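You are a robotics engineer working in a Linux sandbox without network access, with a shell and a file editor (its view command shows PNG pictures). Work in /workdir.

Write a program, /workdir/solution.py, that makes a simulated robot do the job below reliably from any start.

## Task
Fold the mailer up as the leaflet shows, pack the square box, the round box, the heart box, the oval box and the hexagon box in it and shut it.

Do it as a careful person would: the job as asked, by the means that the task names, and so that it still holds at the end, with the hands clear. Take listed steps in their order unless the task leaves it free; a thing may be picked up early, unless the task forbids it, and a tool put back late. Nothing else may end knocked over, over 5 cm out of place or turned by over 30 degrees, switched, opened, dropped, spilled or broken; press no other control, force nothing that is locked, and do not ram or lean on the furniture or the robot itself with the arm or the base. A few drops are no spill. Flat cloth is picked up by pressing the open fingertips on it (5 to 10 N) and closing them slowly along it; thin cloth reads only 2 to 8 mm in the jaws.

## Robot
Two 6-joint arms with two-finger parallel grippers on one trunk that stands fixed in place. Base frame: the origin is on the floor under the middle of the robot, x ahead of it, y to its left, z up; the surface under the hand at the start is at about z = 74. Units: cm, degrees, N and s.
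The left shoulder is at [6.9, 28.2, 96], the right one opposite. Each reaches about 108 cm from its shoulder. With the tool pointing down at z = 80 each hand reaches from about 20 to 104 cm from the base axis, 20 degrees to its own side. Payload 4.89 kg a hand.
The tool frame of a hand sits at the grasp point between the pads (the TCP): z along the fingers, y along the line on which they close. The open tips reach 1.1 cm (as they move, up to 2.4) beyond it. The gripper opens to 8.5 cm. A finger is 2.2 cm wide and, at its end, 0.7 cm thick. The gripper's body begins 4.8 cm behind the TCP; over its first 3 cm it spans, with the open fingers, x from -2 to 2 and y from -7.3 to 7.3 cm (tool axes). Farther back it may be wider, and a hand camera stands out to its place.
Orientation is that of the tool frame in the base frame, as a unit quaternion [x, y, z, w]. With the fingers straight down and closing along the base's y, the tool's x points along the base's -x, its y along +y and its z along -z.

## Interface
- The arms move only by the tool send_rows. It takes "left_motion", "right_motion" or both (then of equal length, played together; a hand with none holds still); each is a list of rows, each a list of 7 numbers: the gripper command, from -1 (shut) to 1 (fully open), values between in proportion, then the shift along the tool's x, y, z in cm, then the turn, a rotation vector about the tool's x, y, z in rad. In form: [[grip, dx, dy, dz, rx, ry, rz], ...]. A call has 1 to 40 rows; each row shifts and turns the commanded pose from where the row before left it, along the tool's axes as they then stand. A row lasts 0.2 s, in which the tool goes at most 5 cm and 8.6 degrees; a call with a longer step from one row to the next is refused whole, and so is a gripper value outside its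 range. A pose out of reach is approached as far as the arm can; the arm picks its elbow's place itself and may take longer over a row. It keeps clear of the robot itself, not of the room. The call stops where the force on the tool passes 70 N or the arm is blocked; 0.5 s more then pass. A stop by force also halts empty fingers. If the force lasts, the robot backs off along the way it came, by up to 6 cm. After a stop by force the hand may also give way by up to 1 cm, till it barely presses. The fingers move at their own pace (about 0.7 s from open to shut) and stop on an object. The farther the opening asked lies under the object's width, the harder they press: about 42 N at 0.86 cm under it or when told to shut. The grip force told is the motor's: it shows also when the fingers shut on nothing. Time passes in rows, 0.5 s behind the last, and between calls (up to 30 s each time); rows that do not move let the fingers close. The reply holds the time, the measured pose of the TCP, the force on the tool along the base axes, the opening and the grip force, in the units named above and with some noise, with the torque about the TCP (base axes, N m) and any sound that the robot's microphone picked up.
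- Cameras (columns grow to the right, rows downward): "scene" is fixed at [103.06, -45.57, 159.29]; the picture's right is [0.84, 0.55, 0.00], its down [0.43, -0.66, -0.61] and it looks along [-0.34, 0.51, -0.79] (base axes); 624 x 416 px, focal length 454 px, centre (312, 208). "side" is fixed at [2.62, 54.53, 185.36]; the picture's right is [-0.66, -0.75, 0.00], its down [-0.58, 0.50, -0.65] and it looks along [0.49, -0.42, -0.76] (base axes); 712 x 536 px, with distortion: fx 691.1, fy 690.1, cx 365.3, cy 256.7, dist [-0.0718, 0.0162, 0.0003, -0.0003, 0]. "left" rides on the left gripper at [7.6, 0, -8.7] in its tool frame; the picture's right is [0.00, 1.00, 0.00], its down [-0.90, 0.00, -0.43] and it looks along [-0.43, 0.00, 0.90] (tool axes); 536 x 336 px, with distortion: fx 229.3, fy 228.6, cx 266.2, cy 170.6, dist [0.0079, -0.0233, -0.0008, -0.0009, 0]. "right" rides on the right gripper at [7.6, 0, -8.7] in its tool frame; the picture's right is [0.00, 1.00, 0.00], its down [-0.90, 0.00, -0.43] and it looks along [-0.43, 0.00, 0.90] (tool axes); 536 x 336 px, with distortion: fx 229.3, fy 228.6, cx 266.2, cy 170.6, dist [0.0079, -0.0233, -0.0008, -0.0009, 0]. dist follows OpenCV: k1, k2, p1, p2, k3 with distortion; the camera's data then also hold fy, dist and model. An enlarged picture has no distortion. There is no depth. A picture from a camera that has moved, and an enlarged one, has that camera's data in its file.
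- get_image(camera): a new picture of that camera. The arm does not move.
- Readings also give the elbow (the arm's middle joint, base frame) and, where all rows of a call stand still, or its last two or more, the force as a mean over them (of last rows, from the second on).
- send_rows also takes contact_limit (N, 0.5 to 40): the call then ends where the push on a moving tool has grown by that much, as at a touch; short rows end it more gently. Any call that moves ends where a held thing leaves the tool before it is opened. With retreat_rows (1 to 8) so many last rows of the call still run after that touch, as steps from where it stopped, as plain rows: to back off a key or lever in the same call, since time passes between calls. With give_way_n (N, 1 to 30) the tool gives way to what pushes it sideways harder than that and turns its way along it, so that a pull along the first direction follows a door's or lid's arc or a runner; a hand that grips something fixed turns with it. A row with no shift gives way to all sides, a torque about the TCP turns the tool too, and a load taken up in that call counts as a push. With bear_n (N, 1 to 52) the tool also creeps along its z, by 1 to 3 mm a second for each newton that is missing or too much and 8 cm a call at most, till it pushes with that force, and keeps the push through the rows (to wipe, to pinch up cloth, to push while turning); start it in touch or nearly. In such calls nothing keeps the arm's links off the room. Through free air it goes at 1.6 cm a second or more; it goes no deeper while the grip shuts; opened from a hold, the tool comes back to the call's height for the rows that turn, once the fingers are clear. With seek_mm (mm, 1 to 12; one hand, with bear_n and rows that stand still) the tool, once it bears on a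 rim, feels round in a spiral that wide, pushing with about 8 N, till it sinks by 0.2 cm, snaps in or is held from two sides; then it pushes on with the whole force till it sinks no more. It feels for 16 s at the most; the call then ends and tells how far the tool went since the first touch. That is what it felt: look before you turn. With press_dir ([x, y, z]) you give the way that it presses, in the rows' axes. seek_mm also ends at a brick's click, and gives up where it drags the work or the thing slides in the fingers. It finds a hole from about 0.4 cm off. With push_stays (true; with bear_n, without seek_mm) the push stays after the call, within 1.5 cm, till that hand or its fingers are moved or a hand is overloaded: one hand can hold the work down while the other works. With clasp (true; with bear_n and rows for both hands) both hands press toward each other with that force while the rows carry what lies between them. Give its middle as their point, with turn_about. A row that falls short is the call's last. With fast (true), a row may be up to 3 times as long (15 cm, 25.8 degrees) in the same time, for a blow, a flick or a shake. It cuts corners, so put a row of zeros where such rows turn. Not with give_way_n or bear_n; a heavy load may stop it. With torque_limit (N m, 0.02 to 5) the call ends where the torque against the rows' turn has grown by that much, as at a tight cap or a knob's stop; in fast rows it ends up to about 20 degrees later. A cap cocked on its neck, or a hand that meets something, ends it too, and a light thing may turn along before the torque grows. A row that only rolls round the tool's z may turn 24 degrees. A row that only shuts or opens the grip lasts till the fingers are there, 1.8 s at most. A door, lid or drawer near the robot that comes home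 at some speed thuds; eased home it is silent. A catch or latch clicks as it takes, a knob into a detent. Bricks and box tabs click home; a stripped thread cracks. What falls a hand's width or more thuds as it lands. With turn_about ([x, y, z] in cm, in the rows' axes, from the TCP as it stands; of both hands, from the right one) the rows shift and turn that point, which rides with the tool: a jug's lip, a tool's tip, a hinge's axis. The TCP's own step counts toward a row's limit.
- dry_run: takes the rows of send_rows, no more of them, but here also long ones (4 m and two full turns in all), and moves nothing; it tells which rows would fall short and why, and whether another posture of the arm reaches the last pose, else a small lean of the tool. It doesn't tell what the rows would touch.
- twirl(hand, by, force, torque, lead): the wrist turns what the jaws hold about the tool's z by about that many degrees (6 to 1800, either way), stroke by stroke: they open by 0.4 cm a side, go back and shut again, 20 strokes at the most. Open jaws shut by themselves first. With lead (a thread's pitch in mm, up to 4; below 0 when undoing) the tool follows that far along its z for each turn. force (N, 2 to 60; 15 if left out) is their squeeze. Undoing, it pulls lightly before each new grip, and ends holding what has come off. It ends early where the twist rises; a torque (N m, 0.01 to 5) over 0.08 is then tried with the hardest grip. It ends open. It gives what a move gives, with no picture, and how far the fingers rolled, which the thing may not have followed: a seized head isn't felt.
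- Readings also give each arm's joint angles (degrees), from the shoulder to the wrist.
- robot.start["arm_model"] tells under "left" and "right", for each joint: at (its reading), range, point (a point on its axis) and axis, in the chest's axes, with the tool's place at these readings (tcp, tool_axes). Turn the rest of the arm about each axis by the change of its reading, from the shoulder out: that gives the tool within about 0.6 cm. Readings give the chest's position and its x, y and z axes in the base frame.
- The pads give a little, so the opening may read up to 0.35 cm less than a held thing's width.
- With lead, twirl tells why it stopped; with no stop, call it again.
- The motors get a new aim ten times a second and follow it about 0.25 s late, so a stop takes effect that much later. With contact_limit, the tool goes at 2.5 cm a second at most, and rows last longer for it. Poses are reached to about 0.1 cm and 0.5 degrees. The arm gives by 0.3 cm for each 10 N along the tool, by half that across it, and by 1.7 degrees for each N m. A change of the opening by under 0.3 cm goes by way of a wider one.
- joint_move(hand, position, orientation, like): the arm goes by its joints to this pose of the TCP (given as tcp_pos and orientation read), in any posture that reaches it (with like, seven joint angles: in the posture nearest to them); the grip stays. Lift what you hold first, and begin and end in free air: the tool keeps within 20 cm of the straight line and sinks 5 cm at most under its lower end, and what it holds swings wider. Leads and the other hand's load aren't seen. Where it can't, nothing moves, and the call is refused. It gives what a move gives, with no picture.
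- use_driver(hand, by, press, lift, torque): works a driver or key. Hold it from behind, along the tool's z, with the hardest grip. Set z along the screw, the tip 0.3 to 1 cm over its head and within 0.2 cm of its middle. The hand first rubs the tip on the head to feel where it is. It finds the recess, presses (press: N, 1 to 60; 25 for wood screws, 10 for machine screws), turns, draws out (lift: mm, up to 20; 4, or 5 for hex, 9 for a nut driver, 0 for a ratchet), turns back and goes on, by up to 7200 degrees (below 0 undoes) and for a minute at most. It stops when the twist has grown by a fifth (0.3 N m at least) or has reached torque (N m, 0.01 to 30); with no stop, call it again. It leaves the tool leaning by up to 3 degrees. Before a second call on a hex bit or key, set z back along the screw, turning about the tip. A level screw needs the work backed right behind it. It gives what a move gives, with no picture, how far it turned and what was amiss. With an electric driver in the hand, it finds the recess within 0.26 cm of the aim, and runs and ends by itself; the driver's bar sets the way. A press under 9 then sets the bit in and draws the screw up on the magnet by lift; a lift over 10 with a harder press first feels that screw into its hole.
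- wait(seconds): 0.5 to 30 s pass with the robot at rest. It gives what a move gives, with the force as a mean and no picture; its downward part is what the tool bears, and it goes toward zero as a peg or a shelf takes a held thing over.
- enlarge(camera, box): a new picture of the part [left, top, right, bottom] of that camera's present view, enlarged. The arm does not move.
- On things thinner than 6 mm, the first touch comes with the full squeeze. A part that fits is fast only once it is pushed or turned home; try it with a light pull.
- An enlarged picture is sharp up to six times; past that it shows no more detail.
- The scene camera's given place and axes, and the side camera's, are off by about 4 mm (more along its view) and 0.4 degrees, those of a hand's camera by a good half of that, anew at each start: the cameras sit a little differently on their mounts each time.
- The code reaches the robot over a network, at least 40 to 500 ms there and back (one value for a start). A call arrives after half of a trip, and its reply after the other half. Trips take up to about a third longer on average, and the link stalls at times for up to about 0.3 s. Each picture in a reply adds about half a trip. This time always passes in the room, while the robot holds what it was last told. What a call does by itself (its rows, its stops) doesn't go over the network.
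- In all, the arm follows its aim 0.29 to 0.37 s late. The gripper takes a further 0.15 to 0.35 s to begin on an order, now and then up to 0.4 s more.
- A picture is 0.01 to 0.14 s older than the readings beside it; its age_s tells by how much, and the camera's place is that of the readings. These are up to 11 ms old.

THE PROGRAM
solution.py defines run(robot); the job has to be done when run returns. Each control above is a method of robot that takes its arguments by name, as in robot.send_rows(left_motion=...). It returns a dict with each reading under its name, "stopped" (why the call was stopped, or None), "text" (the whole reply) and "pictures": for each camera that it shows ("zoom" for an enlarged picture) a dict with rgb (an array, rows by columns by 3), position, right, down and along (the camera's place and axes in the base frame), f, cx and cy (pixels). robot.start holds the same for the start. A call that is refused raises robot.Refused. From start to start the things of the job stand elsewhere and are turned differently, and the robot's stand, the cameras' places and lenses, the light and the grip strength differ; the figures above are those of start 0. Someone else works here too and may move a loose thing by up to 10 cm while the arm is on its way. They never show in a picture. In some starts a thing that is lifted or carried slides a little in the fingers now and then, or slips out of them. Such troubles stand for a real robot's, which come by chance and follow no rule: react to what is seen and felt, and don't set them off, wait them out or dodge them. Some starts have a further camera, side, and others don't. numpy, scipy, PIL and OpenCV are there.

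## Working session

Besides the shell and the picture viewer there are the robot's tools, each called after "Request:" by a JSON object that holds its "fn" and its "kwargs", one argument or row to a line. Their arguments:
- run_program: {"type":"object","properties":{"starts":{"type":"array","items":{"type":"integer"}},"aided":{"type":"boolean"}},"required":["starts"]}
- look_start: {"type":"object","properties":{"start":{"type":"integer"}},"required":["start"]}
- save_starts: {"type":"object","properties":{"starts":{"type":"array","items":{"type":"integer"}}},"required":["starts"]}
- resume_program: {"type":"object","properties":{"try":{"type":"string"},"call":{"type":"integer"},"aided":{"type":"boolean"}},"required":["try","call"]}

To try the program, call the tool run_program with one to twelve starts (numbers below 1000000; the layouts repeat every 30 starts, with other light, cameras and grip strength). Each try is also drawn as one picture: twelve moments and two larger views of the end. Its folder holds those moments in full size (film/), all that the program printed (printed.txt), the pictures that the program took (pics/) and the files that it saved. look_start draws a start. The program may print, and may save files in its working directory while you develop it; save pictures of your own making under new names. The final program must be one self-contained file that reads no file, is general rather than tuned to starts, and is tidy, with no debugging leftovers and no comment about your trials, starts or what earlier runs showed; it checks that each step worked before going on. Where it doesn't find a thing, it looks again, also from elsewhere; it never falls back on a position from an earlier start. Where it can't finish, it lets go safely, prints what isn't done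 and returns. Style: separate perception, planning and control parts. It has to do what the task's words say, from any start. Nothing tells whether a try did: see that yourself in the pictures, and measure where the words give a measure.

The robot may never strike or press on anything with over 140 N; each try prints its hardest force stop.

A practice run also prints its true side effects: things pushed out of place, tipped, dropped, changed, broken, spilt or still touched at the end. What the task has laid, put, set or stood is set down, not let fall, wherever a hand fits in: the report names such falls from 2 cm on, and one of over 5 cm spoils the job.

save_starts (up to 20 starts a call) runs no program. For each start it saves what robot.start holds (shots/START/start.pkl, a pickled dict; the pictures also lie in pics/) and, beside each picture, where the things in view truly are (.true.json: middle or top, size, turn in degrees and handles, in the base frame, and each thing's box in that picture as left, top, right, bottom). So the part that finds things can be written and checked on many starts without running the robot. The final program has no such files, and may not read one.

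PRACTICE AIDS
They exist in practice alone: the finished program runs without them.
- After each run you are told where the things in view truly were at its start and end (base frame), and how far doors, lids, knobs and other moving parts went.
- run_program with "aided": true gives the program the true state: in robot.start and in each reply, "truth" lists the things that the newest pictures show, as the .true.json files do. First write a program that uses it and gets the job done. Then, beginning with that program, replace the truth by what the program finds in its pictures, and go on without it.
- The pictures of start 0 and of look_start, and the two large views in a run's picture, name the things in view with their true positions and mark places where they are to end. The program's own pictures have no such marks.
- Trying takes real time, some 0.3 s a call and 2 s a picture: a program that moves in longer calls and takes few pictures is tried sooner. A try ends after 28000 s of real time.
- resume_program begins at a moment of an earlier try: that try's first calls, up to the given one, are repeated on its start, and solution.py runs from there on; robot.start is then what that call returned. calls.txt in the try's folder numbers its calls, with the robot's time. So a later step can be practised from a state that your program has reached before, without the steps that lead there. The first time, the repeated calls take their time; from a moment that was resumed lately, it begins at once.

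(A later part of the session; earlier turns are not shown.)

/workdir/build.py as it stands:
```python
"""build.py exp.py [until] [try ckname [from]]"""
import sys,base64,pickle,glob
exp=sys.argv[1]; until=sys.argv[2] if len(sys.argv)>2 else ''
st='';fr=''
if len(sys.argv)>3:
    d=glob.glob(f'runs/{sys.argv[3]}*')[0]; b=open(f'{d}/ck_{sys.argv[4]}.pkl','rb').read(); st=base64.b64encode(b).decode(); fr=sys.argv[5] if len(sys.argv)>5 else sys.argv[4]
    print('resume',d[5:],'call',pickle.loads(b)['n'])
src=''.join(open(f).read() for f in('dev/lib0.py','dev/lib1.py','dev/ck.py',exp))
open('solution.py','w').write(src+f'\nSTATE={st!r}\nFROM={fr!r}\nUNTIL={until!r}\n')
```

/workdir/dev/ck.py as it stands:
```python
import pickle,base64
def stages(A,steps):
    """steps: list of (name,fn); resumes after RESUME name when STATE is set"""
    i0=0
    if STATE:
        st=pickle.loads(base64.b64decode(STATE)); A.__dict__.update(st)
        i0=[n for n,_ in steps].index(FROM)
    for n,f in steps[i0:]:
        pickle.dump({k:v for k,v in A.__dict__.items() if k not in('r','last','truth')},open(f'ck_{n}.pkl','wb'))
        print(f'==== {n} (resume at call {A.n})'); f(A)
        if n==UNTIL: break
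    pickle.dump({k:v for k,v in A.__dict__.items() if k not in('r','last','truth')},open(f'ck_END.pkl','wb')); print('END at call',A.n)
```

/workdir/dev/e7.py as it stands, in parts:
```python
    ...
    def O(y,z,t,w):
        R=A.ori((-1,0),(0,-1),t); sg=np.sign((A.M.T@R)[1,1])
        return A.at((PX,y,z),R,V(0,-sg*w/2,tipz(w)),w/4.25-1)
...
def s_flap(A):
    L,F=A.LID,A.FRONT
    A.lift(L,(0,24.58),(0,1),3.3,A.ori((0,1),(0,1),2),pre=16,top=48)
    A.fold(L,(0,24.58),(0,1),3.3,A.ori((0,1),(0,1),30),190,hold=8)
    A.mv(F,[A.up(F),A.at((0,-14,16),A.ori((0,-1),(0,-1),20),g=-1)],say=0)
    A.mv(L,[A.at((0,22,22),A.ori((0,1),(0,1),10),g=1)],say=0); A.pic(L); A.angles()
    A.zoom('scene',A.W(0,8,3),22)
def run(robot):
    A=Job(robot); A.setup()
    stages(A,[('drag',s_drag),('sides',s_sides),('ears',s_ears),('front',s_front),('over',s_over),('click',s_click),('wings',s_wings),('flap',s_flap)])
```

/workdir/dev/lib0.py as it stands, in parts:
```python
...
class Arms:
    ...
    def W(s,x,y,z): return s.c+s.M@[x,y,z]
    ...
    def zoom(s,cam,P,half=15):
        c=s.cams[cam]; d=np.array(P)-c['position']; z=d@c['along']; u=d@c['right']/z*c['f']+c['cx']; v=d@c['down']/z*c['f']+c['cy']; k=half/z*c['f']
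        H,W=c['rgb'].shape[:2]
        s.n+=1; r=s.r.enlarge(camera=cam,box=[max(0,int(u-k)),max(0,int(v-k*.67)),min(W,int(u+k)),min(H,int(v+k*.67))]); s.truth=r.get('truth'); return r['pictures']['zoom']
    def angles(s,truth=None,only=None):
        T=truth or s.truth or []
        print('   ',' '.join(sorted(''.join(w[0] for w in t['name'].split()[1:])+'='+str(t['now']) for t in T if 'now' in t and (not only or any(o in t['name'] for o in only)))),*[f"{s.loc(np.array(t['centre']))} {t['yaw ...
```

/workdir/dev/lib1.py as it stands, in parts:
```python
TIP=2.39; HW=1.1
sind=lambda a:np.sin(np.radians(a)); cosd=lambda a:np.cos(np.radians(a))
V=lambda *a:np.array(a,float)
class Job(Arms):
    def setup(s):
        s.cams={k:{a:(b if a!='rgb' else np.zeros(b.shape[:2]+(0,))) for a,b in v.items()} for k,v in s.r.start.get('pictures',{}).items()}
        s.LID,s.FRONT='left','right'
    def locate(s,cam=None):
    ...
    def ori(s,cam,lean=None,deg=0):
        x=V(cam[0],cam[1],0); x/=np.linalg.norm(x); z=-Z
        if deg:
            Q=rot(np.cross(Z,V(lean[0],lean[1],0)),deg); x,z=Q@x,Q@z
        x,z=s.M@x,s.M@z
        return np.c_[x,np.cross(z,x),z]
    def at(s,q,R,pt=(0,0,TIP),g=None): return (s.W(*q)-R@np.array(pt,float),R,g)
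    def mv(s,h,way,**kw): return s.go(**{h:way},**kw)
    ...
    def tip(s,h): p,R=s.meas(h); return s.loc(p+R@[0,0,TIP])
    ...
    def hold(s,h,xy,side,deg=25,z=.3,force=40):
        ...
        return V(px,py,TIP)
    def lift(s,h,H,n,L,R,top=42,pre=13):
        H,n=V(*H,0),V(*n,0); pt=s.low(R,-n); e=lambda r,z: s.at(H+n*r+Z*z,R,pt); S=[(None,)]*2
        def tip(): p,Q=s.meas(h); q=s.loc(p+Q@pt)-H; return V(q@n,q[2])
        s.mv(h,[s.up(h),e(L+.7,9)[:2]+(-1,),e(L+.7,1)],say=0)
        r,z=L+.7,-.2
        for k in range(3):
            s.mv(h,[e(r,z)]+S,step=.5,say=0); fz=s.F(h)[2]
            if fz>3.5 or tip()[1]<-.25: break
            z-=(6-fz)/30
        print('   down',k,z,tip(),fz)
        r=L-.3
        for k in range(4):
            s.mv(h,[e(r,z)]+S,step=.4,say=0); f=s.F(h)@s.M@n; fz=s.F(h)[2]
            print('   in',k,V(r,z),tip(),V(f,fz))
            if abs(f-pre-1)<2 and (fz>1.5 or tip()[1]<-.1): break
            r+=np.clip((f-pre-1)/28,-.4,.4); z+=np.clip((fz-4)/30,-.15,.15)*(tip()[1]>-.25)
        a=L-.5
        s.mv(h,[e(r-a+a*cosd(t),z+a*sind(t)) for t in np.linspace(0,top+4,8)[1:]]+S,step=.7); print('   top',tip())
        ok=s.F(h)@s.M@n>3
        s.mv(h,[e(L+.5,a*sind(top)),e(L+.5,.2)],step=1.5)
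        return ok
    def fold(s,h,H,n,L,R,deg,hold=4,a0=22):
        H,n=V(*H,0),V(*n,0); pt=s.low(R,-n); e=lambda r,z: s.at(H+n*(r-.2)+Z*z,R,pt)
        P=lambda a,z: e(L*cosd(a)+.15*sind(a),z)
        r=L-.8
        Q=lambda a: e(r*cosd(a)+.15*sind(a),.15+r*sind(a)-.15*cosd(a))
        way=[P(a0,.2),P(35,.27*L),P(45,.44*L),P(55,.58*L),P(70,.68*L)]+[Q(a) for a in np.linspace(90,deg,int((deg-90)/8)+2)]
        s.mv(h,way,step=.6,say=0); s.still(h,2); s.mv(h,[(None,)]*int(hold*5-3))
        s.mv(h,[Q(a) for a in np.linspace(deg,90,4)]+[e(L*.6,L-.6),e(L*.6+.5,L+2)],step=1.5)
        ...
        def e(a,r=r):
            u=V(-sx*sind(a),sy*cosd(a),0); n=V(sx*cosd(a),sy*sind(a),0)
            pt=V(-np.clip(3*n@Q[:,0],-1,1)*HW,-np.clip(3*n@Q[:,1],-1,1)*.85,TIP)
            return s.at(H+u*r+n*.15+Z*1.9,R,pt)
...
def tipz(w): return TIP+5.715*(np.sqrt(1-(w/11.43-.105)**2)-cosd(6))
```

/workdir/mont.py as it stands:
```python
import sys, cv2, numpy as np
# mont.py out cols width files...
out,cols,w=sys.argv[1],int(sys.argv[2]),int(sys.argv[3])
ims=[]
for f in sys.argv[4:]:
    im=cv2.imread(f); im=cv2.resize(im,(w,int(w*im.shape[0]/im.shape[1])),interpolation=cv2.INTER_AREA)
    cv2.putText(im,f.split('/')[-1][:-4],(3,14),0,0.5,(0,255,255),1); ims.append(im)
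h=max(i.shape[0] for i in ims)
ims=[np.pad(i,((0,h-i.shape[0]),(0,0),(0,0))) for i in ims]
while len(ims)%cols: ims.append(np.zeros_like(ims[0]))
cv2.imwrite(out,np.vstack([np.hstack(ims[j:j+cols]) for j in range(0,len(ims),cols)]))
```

Request:
{"fn": "resume_program", "kwargs": {
  "try": "027_start5",
  "call": 119,
  "aided": true
}}

```text
start 5: the program ran to its end; ended at 400 s after 43 calls; force stops 0; side effects: none; picture: runs/028_start5/film.png
truly, at the start (base frame, cm): mailer middle [73.7, -2.5, 74.1], turned 0.0 degrees; square box middle [66.2, -36.5, 75.5], turned -59.0 degrees; mailer inside top [73.7, -2.3, 74.3], turned 0.0 degrees; round box middle [92.2, 17.1, 75.5], turned 73.0 degrees; heart box middle [89.2, -29.6, 75.3], turned 21.0 degrees; oval box middle [83.8, 35.6, 75.4], turned -90.0 degrees; hexagon box middle [74.8, -29.4, 75.5], turned 115.0 degrees; mailer left lid wing middle [63.5, 15.7, 74.1], turned to 0.0 degrees (shut 90.0, open 0.0); mailer lid flap middle [73.7, 23.7, 74.1], turned to 0.0 degrees (shut 90.0, open 0.0); mailer lid middle [73.7, 15.5, 74.1], turned to 0.0 degrees (shut 90.0, open 0.0); mailer left back ear middle [62.5, 6.7, 74.1], turned to 0.0 degrees (shut 90.0, open 0.0); mailer inner wall middle [73.7, -16.4, 74.1], turned to 0.0 degrees (shut 90.0, open 0.0); mailer wall top middle [73.7, -14.1, 74.1], turned to -0.0 degrees (shut 90.0, open 0.0); mailer back wall middle [73.7, 6.8, 74.1], turned to -0.0 degrees (shut 90.0, open 0.0); mailer front wall middle [73.7, -11.7, 74.1], turned to -0.0 degrees (shut 90.0, open 0.0); mailer left front ear middle [62.5, -11.8, 74.1], turned to -0.0 degrees (shut 90.0, open 0.0)
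truly, at the end (base frame, cm): mailer middle [71.3, -7.1, 74.2], turned -1.0 degrees; square box middle [66.2, -36.5, 75.5], turned -59.0 degrees; mailer inside top [71.3, -6.9, 74.3], turned -1.0 degrees; round box middle [92.2, 17.1, 75.5], turned 73.0 degrees; heart box middle [89.2, -29.6, 75.3], turned 21.0 degrees; oval box middle [83.8, 35.6, 75.4], turned -90.0 degrees; hexagon box middle [74.8, -29.4, 75.5], turned 115.0 degrees; mailer wall top middle [71.2, -14.0, 78.2], turned to 93.0 degrees (shut 90.0, open 0.0); mailer front wall middle [71.2, -14.3, 76.2], turned to 89.3 degrees (shut 90.0, open 0.0); mailer inner wall middle [71.2, -13.6, 76.2], turned to 86.0 degrees (shut 90.0, open 0.0); mailer lid flap middle [71.7, 17.2, 75.7], turned to 100.2 degrees (shut 90.0, open 0.0); mailer left side middle [62.2, -7.0, 76.2], turned to 89.7 degrees (shut 90.0, open 0.0); mailer right side middle [80.5, -7.3, 76.2], turned to 89.7 degrees (shut 90.0, open 0.0); mailer right lid wing middle [80.2, 10.9, 75.7], turned to 96.6 degrees (shut 90.0, open 0.0); mailer lid middle [71.6, 10.8, 74.2], turned to 0.0 degrees (shut 90.0, open 0.0); mailer left lid wing middle [63.1, 11.2, 75.7], turned to 96.7 degrees (shut 90.0, open 0.0)
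truly, parts that move: mailer left lid wing turns from 90 (shut) to 0 (open) degrees: 0 at the start, 0 to 162.2 on the way, 96.7 at the end; mailer lid flap turns from 90 (shut) to 0 (open) degrees: 0 at the start, 0 to 170.6 on the way, 100.2 at the end; mailer lid turns from 90 (shut) to 0 (open) degrees: 0 at the start, 0 to 0.2 on the way, 0 at the end; mailer left back ear turns from 90 (shut) to 0 (open) degrees: 0 at the start, 0 to 81.6 on the way, 81.5 at the end; mailer inner wall turns from 90 (shut) to 0 (open) degrees: 0 at the start, 0 to 122.7 on the way, 86 at the end; mailer wall top turns from 90 (shut) to 0 (open) degrees: -0 at the start, -0 to 95.2 on the way, 93 at the end; mailer back wall turns from 90 (shut) to 0 (open) degrees: -0 at the start, -1 to -0 on the way, -0.2 at the end; mailer front wall turns from 90 (shut) to 0 (open) degrees: -0 at the start, -0 to 90.7 on the way, 89.3 at the end
 0.2] -1.0 0
[135] t=326.0 l p=[-7.12 20.23  3.29] err=[0.04 0.18 0.11] re=0.5 F=[-1.15 -2.13  2.8 ] o=0.0 
    bw=-0.2 l=0.2 lf=0.2 llw=162.2 rlw=0.4 [0.2 0.  0.2] -1.0 0
[136] t=328.4 l p=[-12.03  20.21   7.68] err=[ 0.05  0.16 -0.06] re=0.3 F=[-0.09 -0.4   0.3 ] o=0.0 
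    bw=-0.2 l=0.2 lf=0.2 llw=96.8 rlw=0.4 [0.2 0.  0.2] -1.0 0
   down 0 -0.2 [ 4.03 -0.07] 4.8
   in 0 [ 3.  -0.2] [ 3.45 -0.06] [11.81  2.6 ]
   in 1 [ 2.92 -0.25] [ 3.45 -0.06] [11.41  4.8 ]
   in 2 [ 2.83 -0.22] [ 3.44 -0.06] [12.93  2.7 ]
[142] t=340.3 l p=[12.24 17.32  4.7 ] err=[0.57 0.23 0.34] re=0.9 F=[13.48  1.1   5.6 ] o=0.0 
    bw=-0.2 l=0.2 lf=0.2 llw=96.8 rlw=43.6 [0.1 0.  0.2] -1.0 0
   top [2.48 2.21]
[143] t=341.9 l p=[13.69 17.24  2.55] err=[ 0.09  0.15 -0.12] re=0.2 F=[ 0.12 -0.7   1.2 ] o=0.0 
    bw=-0.2 l=0.2 lf=0.2 llw=96.8 rlw=18.0 [0.1 0.  0.2] -1.0 0
[145] t=349.3 l p=[ 7.34 20.26  3.36] err=[0.18 0.21 0.18] re=0.4 F=[0.09 0.5  3.6 ] o=0.0 
    bw=-0.2 l=0.2 lf=0.2 llw=96.8 rlw=161.2 [0.1 0.  0.2] -1.0 0
[146] t=357.5 l p=[ 7.34 20.26  3.33] err=[0.18 0.21 0.15] re=0.4 F=[-0.02  0.8   3.  ] o=0.0 
    bw=-0.2 l=0.2 lf=0.2 llw=96.8 rlw=162.0 [0.1 0.  0.2] -1.0 0
[147] t=359.9 l p=[12.2  20.22  7.62] err=[ 0.12  0.17 -0.12] re=0.4 F=[ 0.57  1.41 -0.3 ] o=0.0 
    bw=-0.2 l=0.2 lf=0.2 llw=96.7 rlw=96.6 [0.1 0.  0.2] -1.0 0
==== flap (resume at call 147)
   down 0 -0.2 [4.21 0.06] 10.3
   in 0 [ 3.  -0.2] [3.36 0.07] [5.81 8.4 ]
   in 1 [ 2.6  -0.05] [3.25 0.07] [12.9  5. ]
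   in 2 [ 2.45 -0.02] [3.25 0.07] [16.68  2.8 ]
[153] t=373.0 l p=[ 0.19 27.8   4.92] err=[0.19 0.66 0.38] re=0.4 F=[-0.11 13.9   9.5 ] o=0.0 
    bw=-0.2 l=0.2 lf=49.8 llw=96.7 rlw=96.6 [ 0.2 -0.1  0.2] -1.0 0
   top [2.05 2.56]
[154] t=374.6 l p=[ 0.19 29.64  2.56] err=[0.19 0.08 0.01] re=0.3 F=[-0.38 -0.91  0.4 ] o=0.0 
    bw=-0.2 l=0.2 lf=21.7 llw=96.7 rlw=96.6 [ 0.2 -0.1  0.2] -1.0 0
[156] t=382.0 l p=[ 0.15 24.54  2.92] err=[0.15 0.5  1.54] re=0.2 F=[-11.04   6.25  35.5 ] o=0.0 
    bw=-0.2 l=0.1 lf=151.9 llw=96.7 rlw=96.6 [ 0.2 -0.1  0.2] -1.0 0
[157] t=390.2 l p=[ 0.2  24.49  2.86] err=[0.2  0.45 1.48] re=0.4 F=[-10.19   3.87  34.2 ] o=0.0 
    bw=-0.2 l=0.1 lf=170.6 llw=96.7 rlw=96.6 [ 0.1 -0.1  0.2] -1.0 0
[158] t=393.6 l p=[ 0.18 29.08  6.74] err=[ 0.18  0.07 -0.08] re=0.2 F=[0.49 0.51 0.5 ] o=0.0 
    bw=-0.2 l=0.2 lf=100.2 llw=96.7 rlw=96.6 [ 0.1 -0.1  0.2] -1.0 0
    fw=89.3 iw=86.0 lf=100.2 lfe=89.5 ls=89.7 rfe=89.5 rlw=96.6 rs=89.7 wt=93.0 [ 0.  -0.1  0.2] -1.0 0
END at call 162
```

```bash
cd /workdir; cat runs/028*/printed.txt | cut -c1-200; ls runs/028*/pics
```

```text
==== wings (resume at call 119)
located [71.3 -7.  74. ] -1.2801395596049332
hold 3 [-3.57 -1.38 36.3 ] [-0.32 15.14  0.6 ]
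   down 0 -0.2 [ 3.92 -0.06] 5.3
   in 0 [ 3.  -0.2] [ 3.3  -0.06] [12.94  9.5 ]
[131] t=307.8 l p=[-12.25  17.33   4.35] err=[-0.41  0.24 -0.03] re=1.1 F=[-18.89   3.88   7.1 ] o=0.0 
    bw=-0.2 l=0.2 lf=0.2 llw=36.1 rlw=0.4 [0.2 0.  0.2] -1.0 0
   top [2.49 1.86]
[132] t=310.3 l p=[-13.37  17.25   2.57] err=[ 0.23  0.16 -0.1 ] re=0.2 F=[-1.21  0.27 -0.9 ] o=0.0 
    bw=-0.2 l=0.2 lf=0.2 llw=13.7 rlw=0.4 [0.2 0.  0.2] -1.0 0
[134] t=317.8 l p=[-7.13 20.22  3.3 ] err=[0.03 0.17 0.12] re=0.5 F=[-1.25 -2.33  1.8 ] o=0.0 
    bw=-0.2 l=0.2 lf=0.2 llw=161.7 rlw=0.4 [0.2 0.  0.2] -1.0 0
[135] t=326.0 l p=[-7.12 20.23  3.29] err=[0.04 0.18 0.11] re=0.5 F=[-1.15 -2.13  2.8 ] o=0.0 
    bw=-0.2 l=0.2 lf=0.2 llw=162.2 rlw=0.4 [0.2 0.  0.2] -1.0 0
[136] t=328.4 l p=[-12.03  20.21   7.68] err=[ 0.05  0.16 -0.06] re=0.3 F=[-0.09 -0.4   0.3 ] o=0.0 
    bw=-0.2 l=0.2 lf=0.2 llw=96.8 rlw=0.4 [0.2 0.  0.2] -1.0 0
   down 0 -0.2 [ 4.03 -0.07] 4.8
   in 0 [ 3.  -0.2] [ 3.45 -0.06] [11.81  2.6 ]
   in 1 [ 2.92 -0.25] [ 3.45 -0.06] [11.41  4.8 ]
   in 2 [ 2.83 -0.22] [ 3.44 -0.06] [12.93  2.7 ]
[142] t=340.3 l p=[12.24 17.32  4.7 ] err=[0.57 0.23 0.34] re=0.9 F=[13.48  1.1   5.6 ] o=0.0 
    bw=-0.2 l=0.2 lf=0.2 llw=96.8 rlw=43.6 [0.1 0.  0.2] -1.0 0
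   top [2.48 2.21]
[143] t=341.9 l p=[13.69 17.24  2.55] err=[ 0.09  0.15 -0.12] re=0.2 F=[ 0.12 -0.7   1.2 ] o=0.0 
    bw=-0.2 l=0.2 lf=0.2 llw=96.8 rlw=18.0 [0.1 0.  0.2] -1.0 0
[145] t=349.3 l p=[ 7.34 20.26  3.36] err=[0.18 0.21 0.18] re=0.4 F=[0.09 0.5  3.6 ] o=0.0 
    bw=-0.2 l=0.2 lf=0.2 llw=96.8 rlw=161.2 [0.1 0.  0.2] -1.0 0
[146] t=357.5 l p=[ 7.34 20.26  3.33] err=[0.18 0.21 0.15] re=0.4 F=[-0.02  0.8   3.  ] o=0.0 
    bw=-0.2 l=0.2 lf=0.2 llw=96.8 rlw=162.0 [0.1 0.  0.2] -1.0 0
[147] t=359.9 l p=[12.2  20.22  7.62] err=[ 0.12  0.17 -0.12] re=0.4 F=[ 0.57  1.41 -0.3 ] o=0.0 
    bw=-0.2 l=0.2 lf=0.2 llw=96.7 rlw=96.6 [0.1 0.  0.2] -1.0 0
==== flap (resume at call 147)
   down 0 -0.2 [4.21 0.06] 10.3
   in 0 [ 3.  -0.2] [3.36 0.07] [5.81 8.4 ]
   in 1 [ 2.6  -0.05] [3.25 0.07] [12.9  5. ]
   in 2 [ 2.45 -0.02] [3.25 0.07] [16.68  2.8 ]
[153] t=373.0 l p=[ 0.19 27.8   4.92] err=[0.19 0.66 0.38] re=0.4 F=[-0.11 13.9   9.5 ] o=0.0 
    bw=-0.2 l=0.2 lf=49.8 llw=96.7 rlw=96.6 [ 0.2 -0.1  0.2] -1.0 0
   top [2.05 2.56]
[154] t=374.6 l p=[ 0.19 29.64  2.56] err=[0.19 0.08 0.01] re=0.3 F=[-0.38 -0.91  0.4 ] o=0.0 
    bw=-0.2 l=0.2 lf=21.7 llw=96.7 rlw=96.6 [ 0.2 -0.1  0.2] -1.0 0
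[156] t=382.0 l p=[ 0.15 24.54  2.92] err=[0.15 0.5  1.54] re=0.2 F=[-11.04   6.25  35.5 ] o=0.0 
    bw=-0.2 l=0.1 lf=151.9 llw=96.7 rlw=96.6 [ 0.2 -0.1  0.2] -1.0 0
[157] t=390.2 l p=[ 0.2  24.49  2.86] err=[0.2  0.45 1.48] re=0.4 F=[-10.19   3.87  34.2 ] o=0.0 
    bw=-0.2 l=0.1 lf=170.6 llw=96.7 rlw=96.6 [ 0.1 -0.1  0.2] -1.0 0
[158] t=393.6 l p=[ 0.18 29.08  6.74] err=[ 0.18  0.07 -0.08] re=0.2 F=[0.49 0.51 0.5 ] o=0.0 
    bw=-0.2 l=0.2 lf=100.2 llw=96.7 rlw=96.6 [ 0.1 -0.1  0.2] -1.0 0
    fw=89.3 iw=86.0 lf=100.2 lfe=89.5 ls=89.7 rfe=89.5 rlw=96.6 rs=89.7 wt=93.0 [ 0.  -0.1  0.2] -1.0 0
END at call 162
155_zoom.json
155_zoom.png
159_left.json
159_left.png
203_left.json
203_left.png
204_zoom.json
204_zoom.png
```

```bash
cd /workdir; python3 - <<'E'
s=open('dev/e7.py').read()
j=s.index('def run(')
s=s[:j]+'''def s_close(A):
    L,F=A.LID,A.FRONT; S=[(None,)]*2
    A.mv(F,[A.at((0,-14,16),A.ori((0,-1),(0,-1),20),g=-1)],say=0); A.locate(L); A.watch=['wing','flap','back wall','lid','back ear']
    A.hold(F,(0,-6.95),-1,deg=35,z=4.4,force=30)
    pt=V(-HW,0,TIP); O=lambda d:A.ori((0,1),(0,1),d); e=lambda y,z,d:A.at((0,y,z),O(d),pt,-1)
    P=lambda c,r,d:e(7.15+r*cosd(c),r*sind(c),d)
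    A.mv(L,[e(25.6,9,0),e(25.6,1,0)],say=0)
    A.mv(L,[e(25.6,-.1,0)]+S,step=.5)
    A.mv(L,[e(24.4,-.1,0)]+S,step=.4)
    A.mv(L,[P(c,17.25-c*.02,c*1.5) for c in(3,6,10)]+S,step=.7)
    A.mv(L,[P(c,17.25-c*.02,c*1.5) for c in(15,20)]+S,step=.7)
    A.zoom('scene',A.W(0,8,3),22)
    A.mv(L,[P(25,16,35),P(35,15,35)]+S,step=.7)
    A.mv(L,[P(45,14,35),P(60,13.5,35)]+S,step=1)
    A.mv(L,[P(75,13.5,35),P(90,13.5,30)]+S,step=1)
    A.zoom('scene',A.W(0,4,6),22)
    arc=lambda a,r=9:e(7.15-r*sind(a)+.15*cosd(a),4.27+r*cosd(a)+.15*sind(a),max(0,30-a/2))
    for a in(15,30,45): A.mv(L,[arc(a-8),arc(a)]+S,step=1)
    A.mv(F,[(A.p[F]+Z*1.5,),A.at((0,-16,10),A.ori((0,-1),(0,-1),35))],step=1.5)
    for a in(60,70,78,84,90): A.mv(L,[arc(a-4),arc(a)]+S,step=.7)
    A.zoom('scene',A.W(0,0,3),14)
    A.mv(L,[e(-3,4.1,0)]+S*15,step=.5)
    A.mv(L,[e(-3,6,0),e(-3,16,0)]+S,step=1)
    A.zoom('scene',A.W(0,0,3),14); A.angles()
    A.mv(L,[(None,)]*40)
    A.zoom('scene',A.W(0,0,3),14); A.angles()
def run(robot):
    A=Job(robot); A.setup()
    stages(A,[('drag',s_drag),('sides',s_sides),('ears',s_ears),('front',s_front),('over',s_over),('click',s_click),('wings',s_wings),('flap',s_flap),('close',s_close)])
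'''
open('dev/e7.py','w').write(s)
E
python3 build.py dev/e7.py - 028 END close
```

```text
resume 028_start5 call 162
```

Request:
{"fn": "resume_program", "kwargs": {
  "try": "028_start5",
  "call": 162,
  "aided": true
}}

```text
start 5: the program ran to its end; ended at 463 s after 32 calls; force stops 0; side effects: none; picture: runs/029_start5/film.png
truly, at the start (base frame, cm): mailer middle [73.7, -2.5, 74.1], turned 0.0 degrees; square box middle [66.2, -36.5, 75.5], turned -59.0 degrees; mailer inside top [73.7, -2.3, 74.3], turned 0.0 degrees; round box middle [92.2, 17.1, 75.5], turned 73.0 degrees; heart box middle [89.2, -29.6, 75.3], turned 21.0 degrees; oval box middle [83.8, 35.6, 75.4], turned -90.0 degrees; hexagon box middle [74.8, -29.4, 75.5], turned 115.0 degrees; mailer left lid wing middle [63.5, 15.7, 74.1], turned to 0.0 degrees (shut 90.0, open 0.0); mailer lid flap middle [73.7, 23.7, 74.1], turned to 0.0 degrees (shut 90.0, open 0.0); mailer lid middle [73.7, 15.5, 74.1], turned to 0.0 degrees (shut 90.0, open 0.0); mailer left back ear middle [62.5, 6.7, 74.1], turned to 0.0 degrees (shut 90.0, open 0.0); mailer inner wall middle [73.7, -16.4, 74.1], turned to 0.0 degrees (shut 90.0, open 0.0); mailer wall top middle [73.7, -14.1, 74.1], turned to -0.0 degrees (shut 90.0, open 0.0); mailer back wall middle [73.7, 6.8, 74.1], turned to -0.0 degrees (shut 90.0, open 0.0); mailer front wall middle [73.7, -11.7, 74.1], turned to -0.0 degrees (shut 90.0, open 0.0); mailer left front ear middle [62.5, -11.8, 74.1], turned to -0.0 degrees (shut 90.0, open 0.0)
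truly, at the end (base frame, cm): mailer middle [71.4, -6.0, 74.1], turned -2.0 degrees; square box middle [66.2, -36.5, 75.5], turned -59.0 degrees; mailer inside top [71.4, -5.8, 74.3], turned -2.0 degrees; round box middle [92.2, 17.1, 75.5], turned 73.0 degrees; heart box middle [89.2, -29.6, 75.3], turned 21.0 degrees; oval box middle [83.8, 35.6, 75.4], turned -90.0 degrees; hexagon box middle [74.8, -29.4, 75.5], turned 115.0 degrees; mailer lid flap middle [71.7, 0.6, 88.3], turned to 90.6 degrees (shut 90.0, open 0.0); mailer wall top middle [71.1, -15.6, 77.8], turned to 47.1 degrees (shut 90.0, open 0.0); mailer inner wall middle [71.1, -13.6, 78.7], turned to 62.6 degrees (shut 90.0, open 0.0); mailer front wall middle [71.1, -14.4, 75.8], turned to 52.9 degrees (shut 90.0, open 0.0); mailer lid middle [71.8, 3.6, 82.2], turned to 80.2 degrees (shut 90.0, open 0.0); mailer right front ear middle [78.2, -13.5, 76.6], turned to 80.6 degrees (shut 90.0, open 0.0); mailer left front ear middle [64.1, -13.0, 76.6], turned to 80.1 degrees (shut 90.0, open 0.0); mailer right lid wing middle [80.2, 1.7, 82.1], turned to 97.0 degrees (shut 90.0, open 0.0); mailer left side middle [61.9, -5.7, 76.2], turned to 79.9 degrees (shut 90.0, open 0.0)
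truly, parts that move: mailer left lid wing turns from 90 (shut) to 0 (open) degrees: 0 at the start, -68.4 to 0.6 on the way, -68.4 at the end; mailer lid flap turns from 90 (shut) to 0 (open) degrees: 0 at the start, -0.1 to 151.7 on the way, 90.6 at the end; mailer lid turns from 90 (shut) to 0 (open) degrees: 0 at the start, 0 to 131.3 on the way, 80.2 at the end; mailer left back ear turns from 90 (shut) to 0 (open) degrees: 0 at the start, 0 to 117.1 on the way, 117.1 at the end; mailer inner wall turns from 90 (shut) to 0 (open) degrees: 0 at the start, 0 to 98.8 on the way, 62.6 at the end; mailer wall top turns from 90 (shut) to 0 (open) degrees: -0 at the start, -0 to 93.3 on the way, 47.1 at the end; mailer back wall turns from 90 (shut) to 0 (open) degrees: -0 at the start, -0.2 to 9.1 on the way, 9.1 at the end; mailer front wall turns from 90 (shut) to 0 (open) degrees: -0 at the start, -0 to 90.7 on the way, 52.9 at the end
rlw=97.0 [ 0.1 -0.2  0.1] -2.0 0
[177] t=421.4 l p=[ 0.28 16.71 14.2 ] err=[0.28 0.54 1.18] re=1.3 F=[-1.08  8.18 25.4 ] o=0.0 
    l=75.6 lf=90.5 llw=0.6 rlw=97.0 [ 0.11 -0.3   0.1 ] -2.0 0
[178] t=424.2 l p=[ 0.13  9.6  15.13] err=[0.13 0.3  0.11] re=0.2 F=[0.97 1.52 0.3 ] o=0.0 
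    l=93.8 lf=90.5 llw=0.6 rlw=97.0 [ 0.11 -0.3   0.2 ] -2.0 0
[180] t=426.4 l p=[ 0.2   7.23 14.77] err=[ 0.2   0.33 -0.02] re=0.2 F=[-0.35  2.19  0.2 ] o=0.0 
    l=100.1 lf=90.5 llw=0.6 rlw=103.3 [ 0.11 -0.3   0.2 ] -2.0 0
[181] t=428.4 l p=[ 0.12  4.76 14.21] err=[0.12 0.3  0.05] re=0.2 F=[-0.81  0.38  0.8 ] o=0.0 
    l=112.2 lf=90.5 llw=0.6 rlw=110.3 [ 0.1 -0.2  0.1] -2.0 0
[182] t=430.5 l p=[ 0.07  2.56 12.92] err=[ 0.07  0.27 -0.05] re=0.3 F=[0.39 0.41 0.7 ] o=0.0 
    l=123.4 lf=90.5 llw=0.6 rlw=109.5 [ 0.1 -0.2  0.1] -2.0 0
[183] t=433.1 r p=[  0.   -17.16  12.09] err=[0.   0.21 0.13] re=0.8 F=[ 0.7  -0.08  0.2 ] o=0.0 
    bw=9.1 l=124.2 lbe=81.5 lf=90.5 llw=0.6 rbe=156.1 rlw=109.5 [ 0.11 -0.3   0.1 ] -2.0 0
[184] t=435.1 l p=[ 0.14  0.77 11.59] err=[0.14 0.24 0.3 ] re=0.4 F=[-1.51  0.47  6.7 ] o=0.0 
    l=129.5 lbe=89.6 lf=90.5 llw=-2.0 rlw=109.0 [ 0.1 -0.2  0.1] -2.0 0
[185] t=436.9 l p=[ 0.21  0.03 11.11] err=[0.21 0.19 1.23] re=0.6 F=[-1.74  1.86 24.1 ] o=0.0 
    l=129.6 lbe=117.1 lf=90.4 llw=-27.4 rlw=109.0 [ 0.21 -0.4   0.1 ] -2.0 0
[186] t=438.5 l p=[ 0.28 -0.44  9.14] err=[0.28 0.08 0.46] re=0.6 F=[ 0.18 -3.5  10.  ] o=0.0 
    l=129.9 lf=90.4 llw=-66.4 rlw=109.8 [0.28 1.01 0.1 ] -2.0 0
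[187] t=440.1 l p=[ 0.24 -0.69  8.67] err=[ 0.24 -0.01  0.92] re=0.9 F=[ 1.01 -4.78 17.1 ] o=0.0 
    l=130.1 lf=90.4 llw=-68.2 rlw=112.0 [0.28 1.01 0.1 ] -2.0 0
[188] t=441.8 l p=[ 0.26 -0.85  8.3 ] err=[ 0.26 -0.1   1.49] re=1.0 F=[-3.41 -4.08 28.3 ] o=0.0 
    l=130.6 lf=90.4 llw=-68.4 rlw=115.6 [0.28 1.01 0.1 ] -2.0 0
[190] t=449.4 l p=[ 0.19 -1.68  6.51] err=[0.19 0.22 0.02] re=0.3 F=[-0.87 -1.52  3.9 ] o=0.0 
    l=131.3 lf=94.6 rlw=119.9 [0.18 1.1  0.1 ] -2.0 0
[191] t=453.0 l p=[ 0.18 -1.51 18.36] err=[ 0.18  0.39 -0.03] re=0.3 F=[-1.   -0.22  0.1 ] o=0.0 
    l=80.2 lf=90.6 rlw=97.0 [0.18 1.1  0.1 ] -2.0 0
    fw=52.9 iw=62.6 l=80.2 lf=90.6 lfe=80.1 rfe=80.6 rlw=97.0 rs=79.8 wt=47.1 [0.18 1.1  0.1 ] -2.0 0
[193] t=463.0 l p=[ 0.15 -1.59 18.37] err=[ 0.15  0.31 -0.02] re=0.3 F=[0.8  0.12 0.6 ] o=0.0 
    l=80.2 lf=90.6 rlw=97.0 [0.18 1.1  0.1 ] -2.0 0
    fw=52.9 iw=62.6 l=80.2 lf=90.6 lfe=80.1 ls=79.9 rfe=80.6 rlw=97.0 wt=47.1 [0.18 1.1  0.1 ] -2.0 0
END at call 194
```

```bash
cd /workdir; cat runs/029*/printed.txt | cut -c1-200; ls runs/029*/pics
```

```text
==== close (resume at call 162)
located [71.2 -7.1 74. ] -1.2801395596048906
hold 3 [-3.59 -0.28 28.7 ] [-0.32 -5.95  4.96]
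[171] t=409.5 l p=[ 0.23 26.97  2.39] err=[0.23 0.27 0.1 ] re=0.2 F=[0.89 0.42 4.  ] o=0.0 
    l=0.0 lf=90.5 llw=0.6 rlw=97.0 [0.  0.  0.2] -1.0 0
[172] t=411.3 l p=[ 0.1  25.85  2.39] err=[0.1  0.35 0.1 ] re=0.1 F=[0.97 1.42 3.7 ] o=0.0 
    l=0.0 lf=90.5 llw=0.6 rlw=97.0 [0.  0.  0.2] -1.0 0
[173] t=413.7 l p=[ 0.13 26.04  4.9 ] err=[ 0.13  0.42 -0.08] re=0.2 F=[ 0.31  4.11 -0.2 ] o=0.0 
    l=5.3 lf=90.5 llw=0.6 rlw=97.0 [0.  0.  0.2] -1.0 0
[174] t=415.7 l p=[ 0.15 25.61  7.28] err=[ 0.15  0.48 -0.  ] re=0.3 F=[-1.78  8.16  1.9 ] o=0.0 
    l=12.9 lf=90.5 llw=0.6 rlw=97.0 [0.  0.  0.1] -1.0 0
[176] t=418.8 l p=[ 0.32 22.78 10.64] err=[0.32 1.07 0.71] re=0.4 F=[-3.87 20.82 17.3 ] o=0.0 
    l=44.5 lf=90.5 llw=0.6 rlw=97.0 [ 0.1 -0.2  0.1] -2.0 0
[177] t=421.4 l p=[ 0.28 16.71 14.2 ] err=[0.28 0.54 1.18] re=1.3 F=[-1.08  8.18 25.4 ] o=0.0 
    l=75.6 lf=90.5 llw=0.6 rlw=97.0 [ 0.11 -0.3   0.1 ] -2.0 0
[178] t=424.2 l p=[ 0.13  9.6  15.13] err=[0.13 0.3  0.11] re=0.2 F=[0.97 1.52 0.3 ] o=0.0 
    l=93.8 lf=90.5 llw=0.6 rlw=97.0 [ 0.11 -0.3   0.2 ] -2.0 0
[180] t=426.4 l p=[ 0.2   7.23 14.77] err=[ 0.2   0.33 -0.02] re=0.2 F=[-0.35  2.19  0.2 ] o=0.0 
    l=100.1 lf=90.5 llw=0.6 rlw=103.3 [ 0.11 -0.3   0.2 ] -2.0 0
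[181] t=428.4 l p=[ 0.12  4.76 14.21] err=[0.12 0.3  0.05] re=0.2 F=[-0.81  0.38  0.8 ] o=0.0 
    l=112.2 lf=90.5 llw=0.6 rlw=110.3 [ 0.1 -0.2  0.1] -2.0 0
[182] t=430.5 l p=[ 0.07  2.56 12.92] err=[ 0.07  0.27 -0.05] re=0.3 F=[0.39 0.41 0.7 ] o=0.0 
    l=123.4 lf=90.5 llw=0.6 rlw=109.5 [ 0.1 -0.2  0.1] -2.0 0
[183] t=433.1 r p=[  0.   -17.16  12.09] err=[0.   0.21 0.13] re=0.8 F=[ 0.7  -0.08  0.2 ] o=0.0 
    bw=9.1 l=124.2 lbe=81.5 lf=90.5 llw=0.6 rbe=156.1 rlw=109.5 [ 0.11 -0.3   0.1 ] -2.0 0
[184] t=435.1 l p=[ 0.14  0.77 11.59] err=[0.14 0.24 0.3 ] re=0.4 F=[-1.51  0.47  6.7 ] o=0.0 
    l=129.5 lbe=89.6 lf=90.5 llw=-2.0 rlw=109.0 [ 0.1 -0.2  0.1] -2.0 0
[185] t=436.9 l p=[ 0.21  0.03 11.11] err=[0.21 0.19 1.23] re=0.6 F=[-1.74  1.86 24.1 ] o=0.0 
    l=129.6 lbe=117.1 lf=90.4 llw=-27.4 rlw=109.0 [ 0.21 -0.4   0.1 ] -2.0 0
[186] t=438.5 l p=[ 0.28 -0.44  9.14] err=[0.28 0.08 0.46] re=0.6 F=[ 0.18 -3.5  10.  ] o=0.0 
    l=129.9 lf=90.4 llw=-66.4 rlw=109.8 [0.28 1.01 0.1 ] -2.0 0
[187] t=440.1 l p=[ 0.24 -0.69  8.67] err=[ 0.24 -0.01  0.92] re=0.9 F=[ 1.01 -4.78 17.1 ] o=0.0 
    l=130.1 lf=90.4 llw=-68.2 rlw=112.0 [0.28 1.01 0.1 ] -2.0 0
[188] t=441.8 l p=[ 0.26 -0.85  8.3 ] err=[ 0.26 -0.1   1.49] re=1.0 F=[-3.41 -4.08 28.3 ] o=0.0 
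    l=130.6 lf=90.4 llw=-68.4 rlw=115.6 [0.28 1.01 0.1 ] -2.0 0
[190] t=449.4 l p=[ 0.19 -1.68  6.51] err=[0.19 0.22 0.02] re=0.3 F=[-0.87 -1.52  3.9 ] o=0.0 
    l=131.3 lf=94.6 rlw=119.9 [0.18 1.1  0.1 ] -2.0 0
[191] t=453.0 l p=[ 0.18 -1.51 18.36] err=[ 0.18  0.39 -0.03] re=0.3 F=[-1.   -0.22  0.1 ] o=0.0 
    l=80.2 lf=90.6 rlw=97.0 [0.18 1.1  0.1 ] -2.0 0
    fw=52.9 iw=62.6 l=80.2 lf=90.6 lfe=80.1 rfe=80.6 rlw=97.0 rs=79.8 wt=47.1 [0.18 1.1  0.1 ] -2.0 0
[193] t=463.0 l p=[ 0.15 -1.59 18.37] err=[ 0.15  0.31 -0.02] re=0.3 F=[0.8  0.12 0.6 ] o=0.0 
    l=80.2 lf=90.6 rlw=97.0 [0.18 1.1  0.1 ] -2.0 0
    fw=52.9 iw=62.6 l=80.2 lf=90.6 lfe=80.1 ls=79.9 rfe=80.6 rlw=97.0 wt=47.1 [0.18 1.1  0.1 ] -2.0 0
END at call 194
205_zoom.json
205_zoom.png
207_left.json
207_left.png
219_zoom.json
219_zoom.png
224_zoom.json
224_zoom.png
234_zoom.json
234_zoom.png
238_zoom.json
238_zoom.png
240_zoom.json
240_zoom.png
```

```bash
cd /workdir; python3 mont.py pics/m.png 2 640 runs/028*/pics/204_zoom.png runs/028*/pics/203_left.png runs/029*/pics/219_zoom.png runs/029*/pics/224_zoom.png runs/029*/pics/234_zoom.png runs/029*/pics/240_zoom.png
```

```text
(no output)
```

View /workdir/pics/m.png

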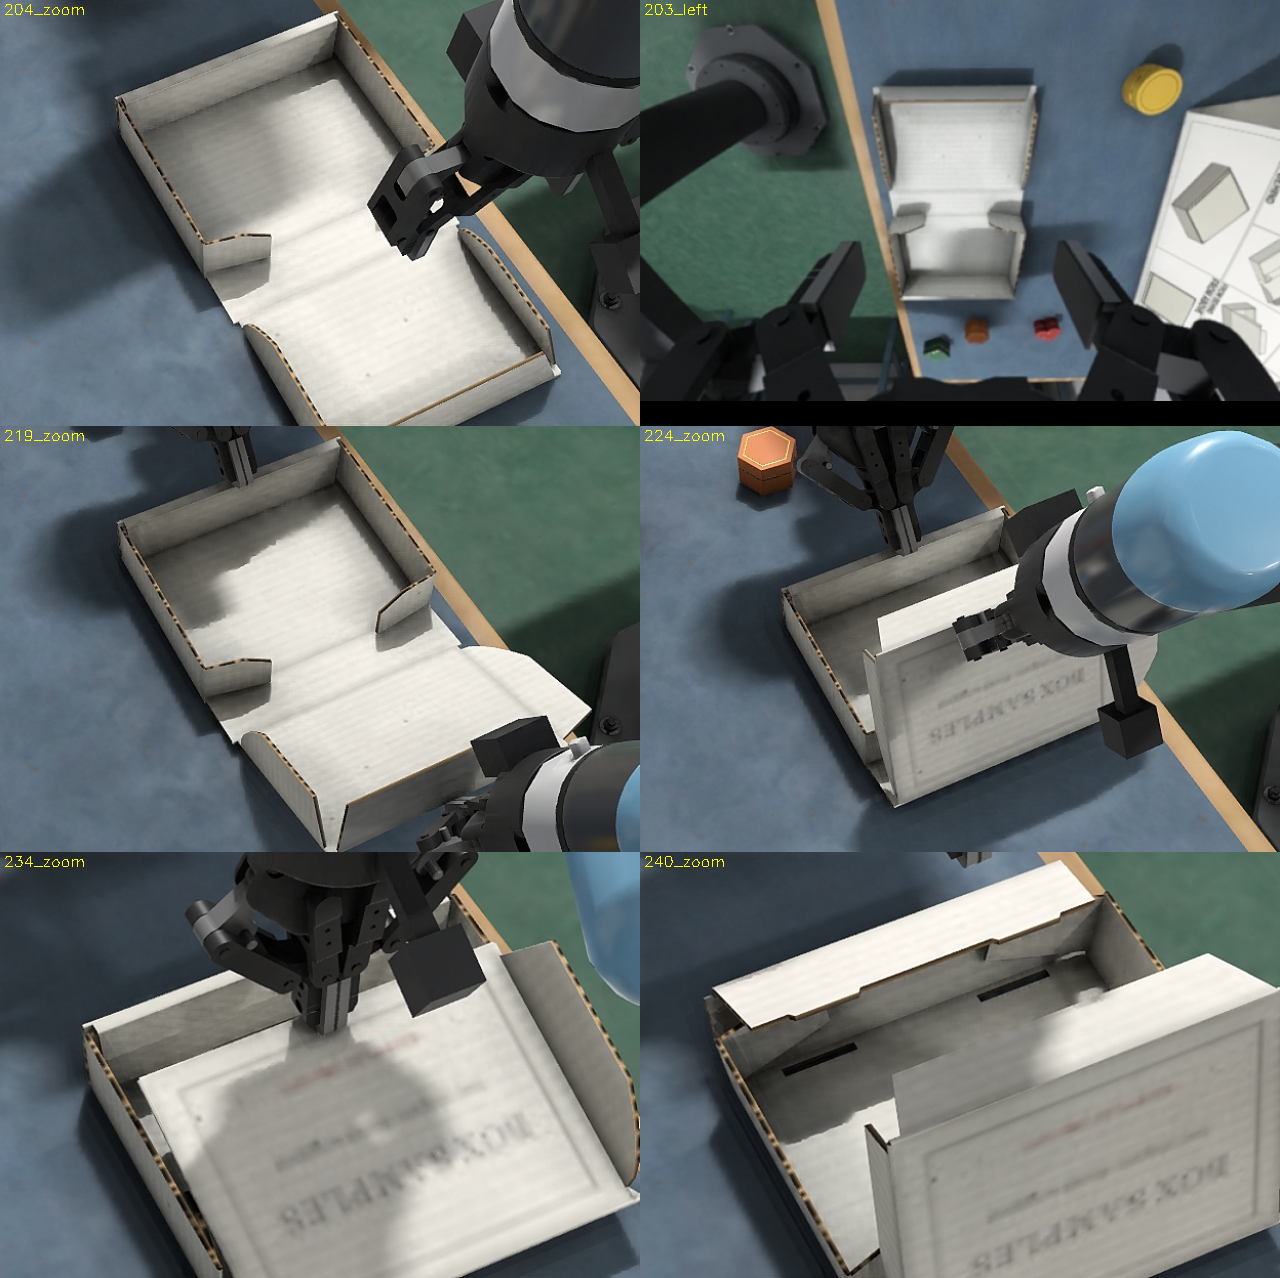

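```bash
cd /workdir; python3 - <<'E'
s=open('dev/lib1.py').read()
s=s.replace("if abs(f-pre-1)<2 and (fz>1.5 or tip()[1]<-.1): break","if abs(f-pre-1)<2.5 and fz<5.5 and (fz>1.5 or tip()[1]<-.1): break")
s=s.replace("for k in range(4):\n            s.mv(h,[e(r,z)]+S,step=.4","for k in range(6):\n            s.mv(h,[e(r,z)]+S,step=.4")
s=s.replace("        return ok\n","        return ok or (tries>1 and s.lift(h,H[:2],n[:2],L,R,top,pre+2,tries-1))\n").replace("def lift(s,h,H,n,L,R,top=42,pre=13):","def lift(s,h,H,n,L,R,top=42,pre=13,tries=3):")
open('dev/lib1.py','w').write(s)
s=open('dev/e7.py').read()
s=s.replace("A.fold(L,(0,24.58),(0,1),3.3,A.ori((0,1),(0,1),30),190,hold=8)","A.fold(L,(0,24.58),(0,1),3.3,A.ori((0,1),(0,1),3),175,hold=8)")
i=s.index('def s_close'); j=s.index('def run(')
s=s[:i]+'''def s_back(A):
    L,F=A.LID,A.FRONT; S=[(None,)]*2
    A.mv(F,[A.at((0,-14,16),A.ori((0,-1),(0,-1),20),g=-1)],say=0); A.locate(L); A.watch=['wing','flap','back wall','lid','back ear']
    A.hold(F,(0,-6.95),-1,deg=35,z=4.4,force=30)
    pt=V(-HW,0,TIP); O=lambda d:A.ori((0,1),(0,1),d); e=lambda y,z,d:A.at((0,y,z),O(d),pt,-1)
    P=lambda c,r,d,y0=11.27:e(y0+r*cosd(c),r*sind(c),d)
    A.mv(L,[e(25.6,9,0),e(25.6,1,0)],say=0)
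    A.mv(L,[e(25.6,-.1,0)]+S,step=.5)
    A.mv(L,[e(24.3,-.1,0)]+S,step=.4)
    A.mv(L,[P(c,13.1-c*.01,c*1.2) for c in(4,8,12,18,24,30)]+S,step=.7)
    A.mv(L,[P(35,12,38),P(45,10.5,38),P(55,9,38)]+S,step=.7)
    A.mv(L,[P(58,5,38),P(55,3,38)]+S,step=.7)
    A.mv(L,[e(12.2,1.5,38)]+S,step=.5)
    A.zoom('scene',A.W(0,8,5),18); A.angles()
    for c,r in((25,4.6),(35,4.1),(50,3.6),(70,3.3),(90,3.3),(97,3.3)):
        A.mv(L,[P(c,r,38,7.3)]+S,step=.4)
    A.zoom('scene',A.W(0,4,6),18); A.angles()
    A.mv(L,[(None,)]*38)
    A.mv(L,[P(60,3.6,38,7.3),e(14,4,38),e(20,14,38)],step=1)
    A.zoom('scene',A.W(0,4,6),18); A.angles()
def s_close(A):
    L,F=A.LID,A.FRONT; S=[(None,)]*2
    R=A.ori((0,-1),(0,-1),20); q=lambda y,z:A.at((0,y,z),R,V(-HW,0,TIP))
    A.mv(F,[(A.p[F]+Z*2,),q(-10,6),q(-9,2.8),q(-7.3,2.8)],step=1.5)
    def O(y,z,t,w=8.5):
        R=A.ori((-1,0),(0,1),t); sg=np.sign((A.M.T@R)[1,1])
        return A.at((0,y,z),R,V(0,sg*w/2,tipz(w)),w/4.25-1)
    A.mv(L,[O(20,12,50),O(12,2.5,50)]+S)
    for y,z in((9.3,2.8),(8.3,3.2),(7.0,3.4)): A.mv(L,[O(y,z,50)]+S,step=.5)
    for t in(40,30,22,15,10,5,2): A.mv(L,[O(7.0,3.4,t)]+S,turn=4); print('   backstop',A.M.T@A.F(F))
    A.zoom('scene',A.W(0,0,3),14); A.angles()
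    A.mv(L,[(None,)]*38)
    A.mv(L,[O(8.5,3.5,5),O(8.5,14,5)]+S,step=1)
    A.mv(F,[q(-10,3),q(-14,14)])
    A.zoom('scene',A.W(0,0,3),14); A.angles()
    A.mv(L,[(None,)]*40)
    A.zoom('scene',A.W(0,0,3),14); A.angles()
def run(robot):
    A=Job(robot); A.setup()
    stages(A,[('drag',s_drag),('sides',s_sides),('ears',s_ears),('front',s_front),('over',s_over),('click',s_click),('wings',s_wings),('flap',s_flap),('back',s_back),('close',s_close)])
'''
open('dev/e7.py','w').write(s)
E
python3 build.py dev/e7.py - 027 END wings
```

```text
resume 027_start5 call 119
```

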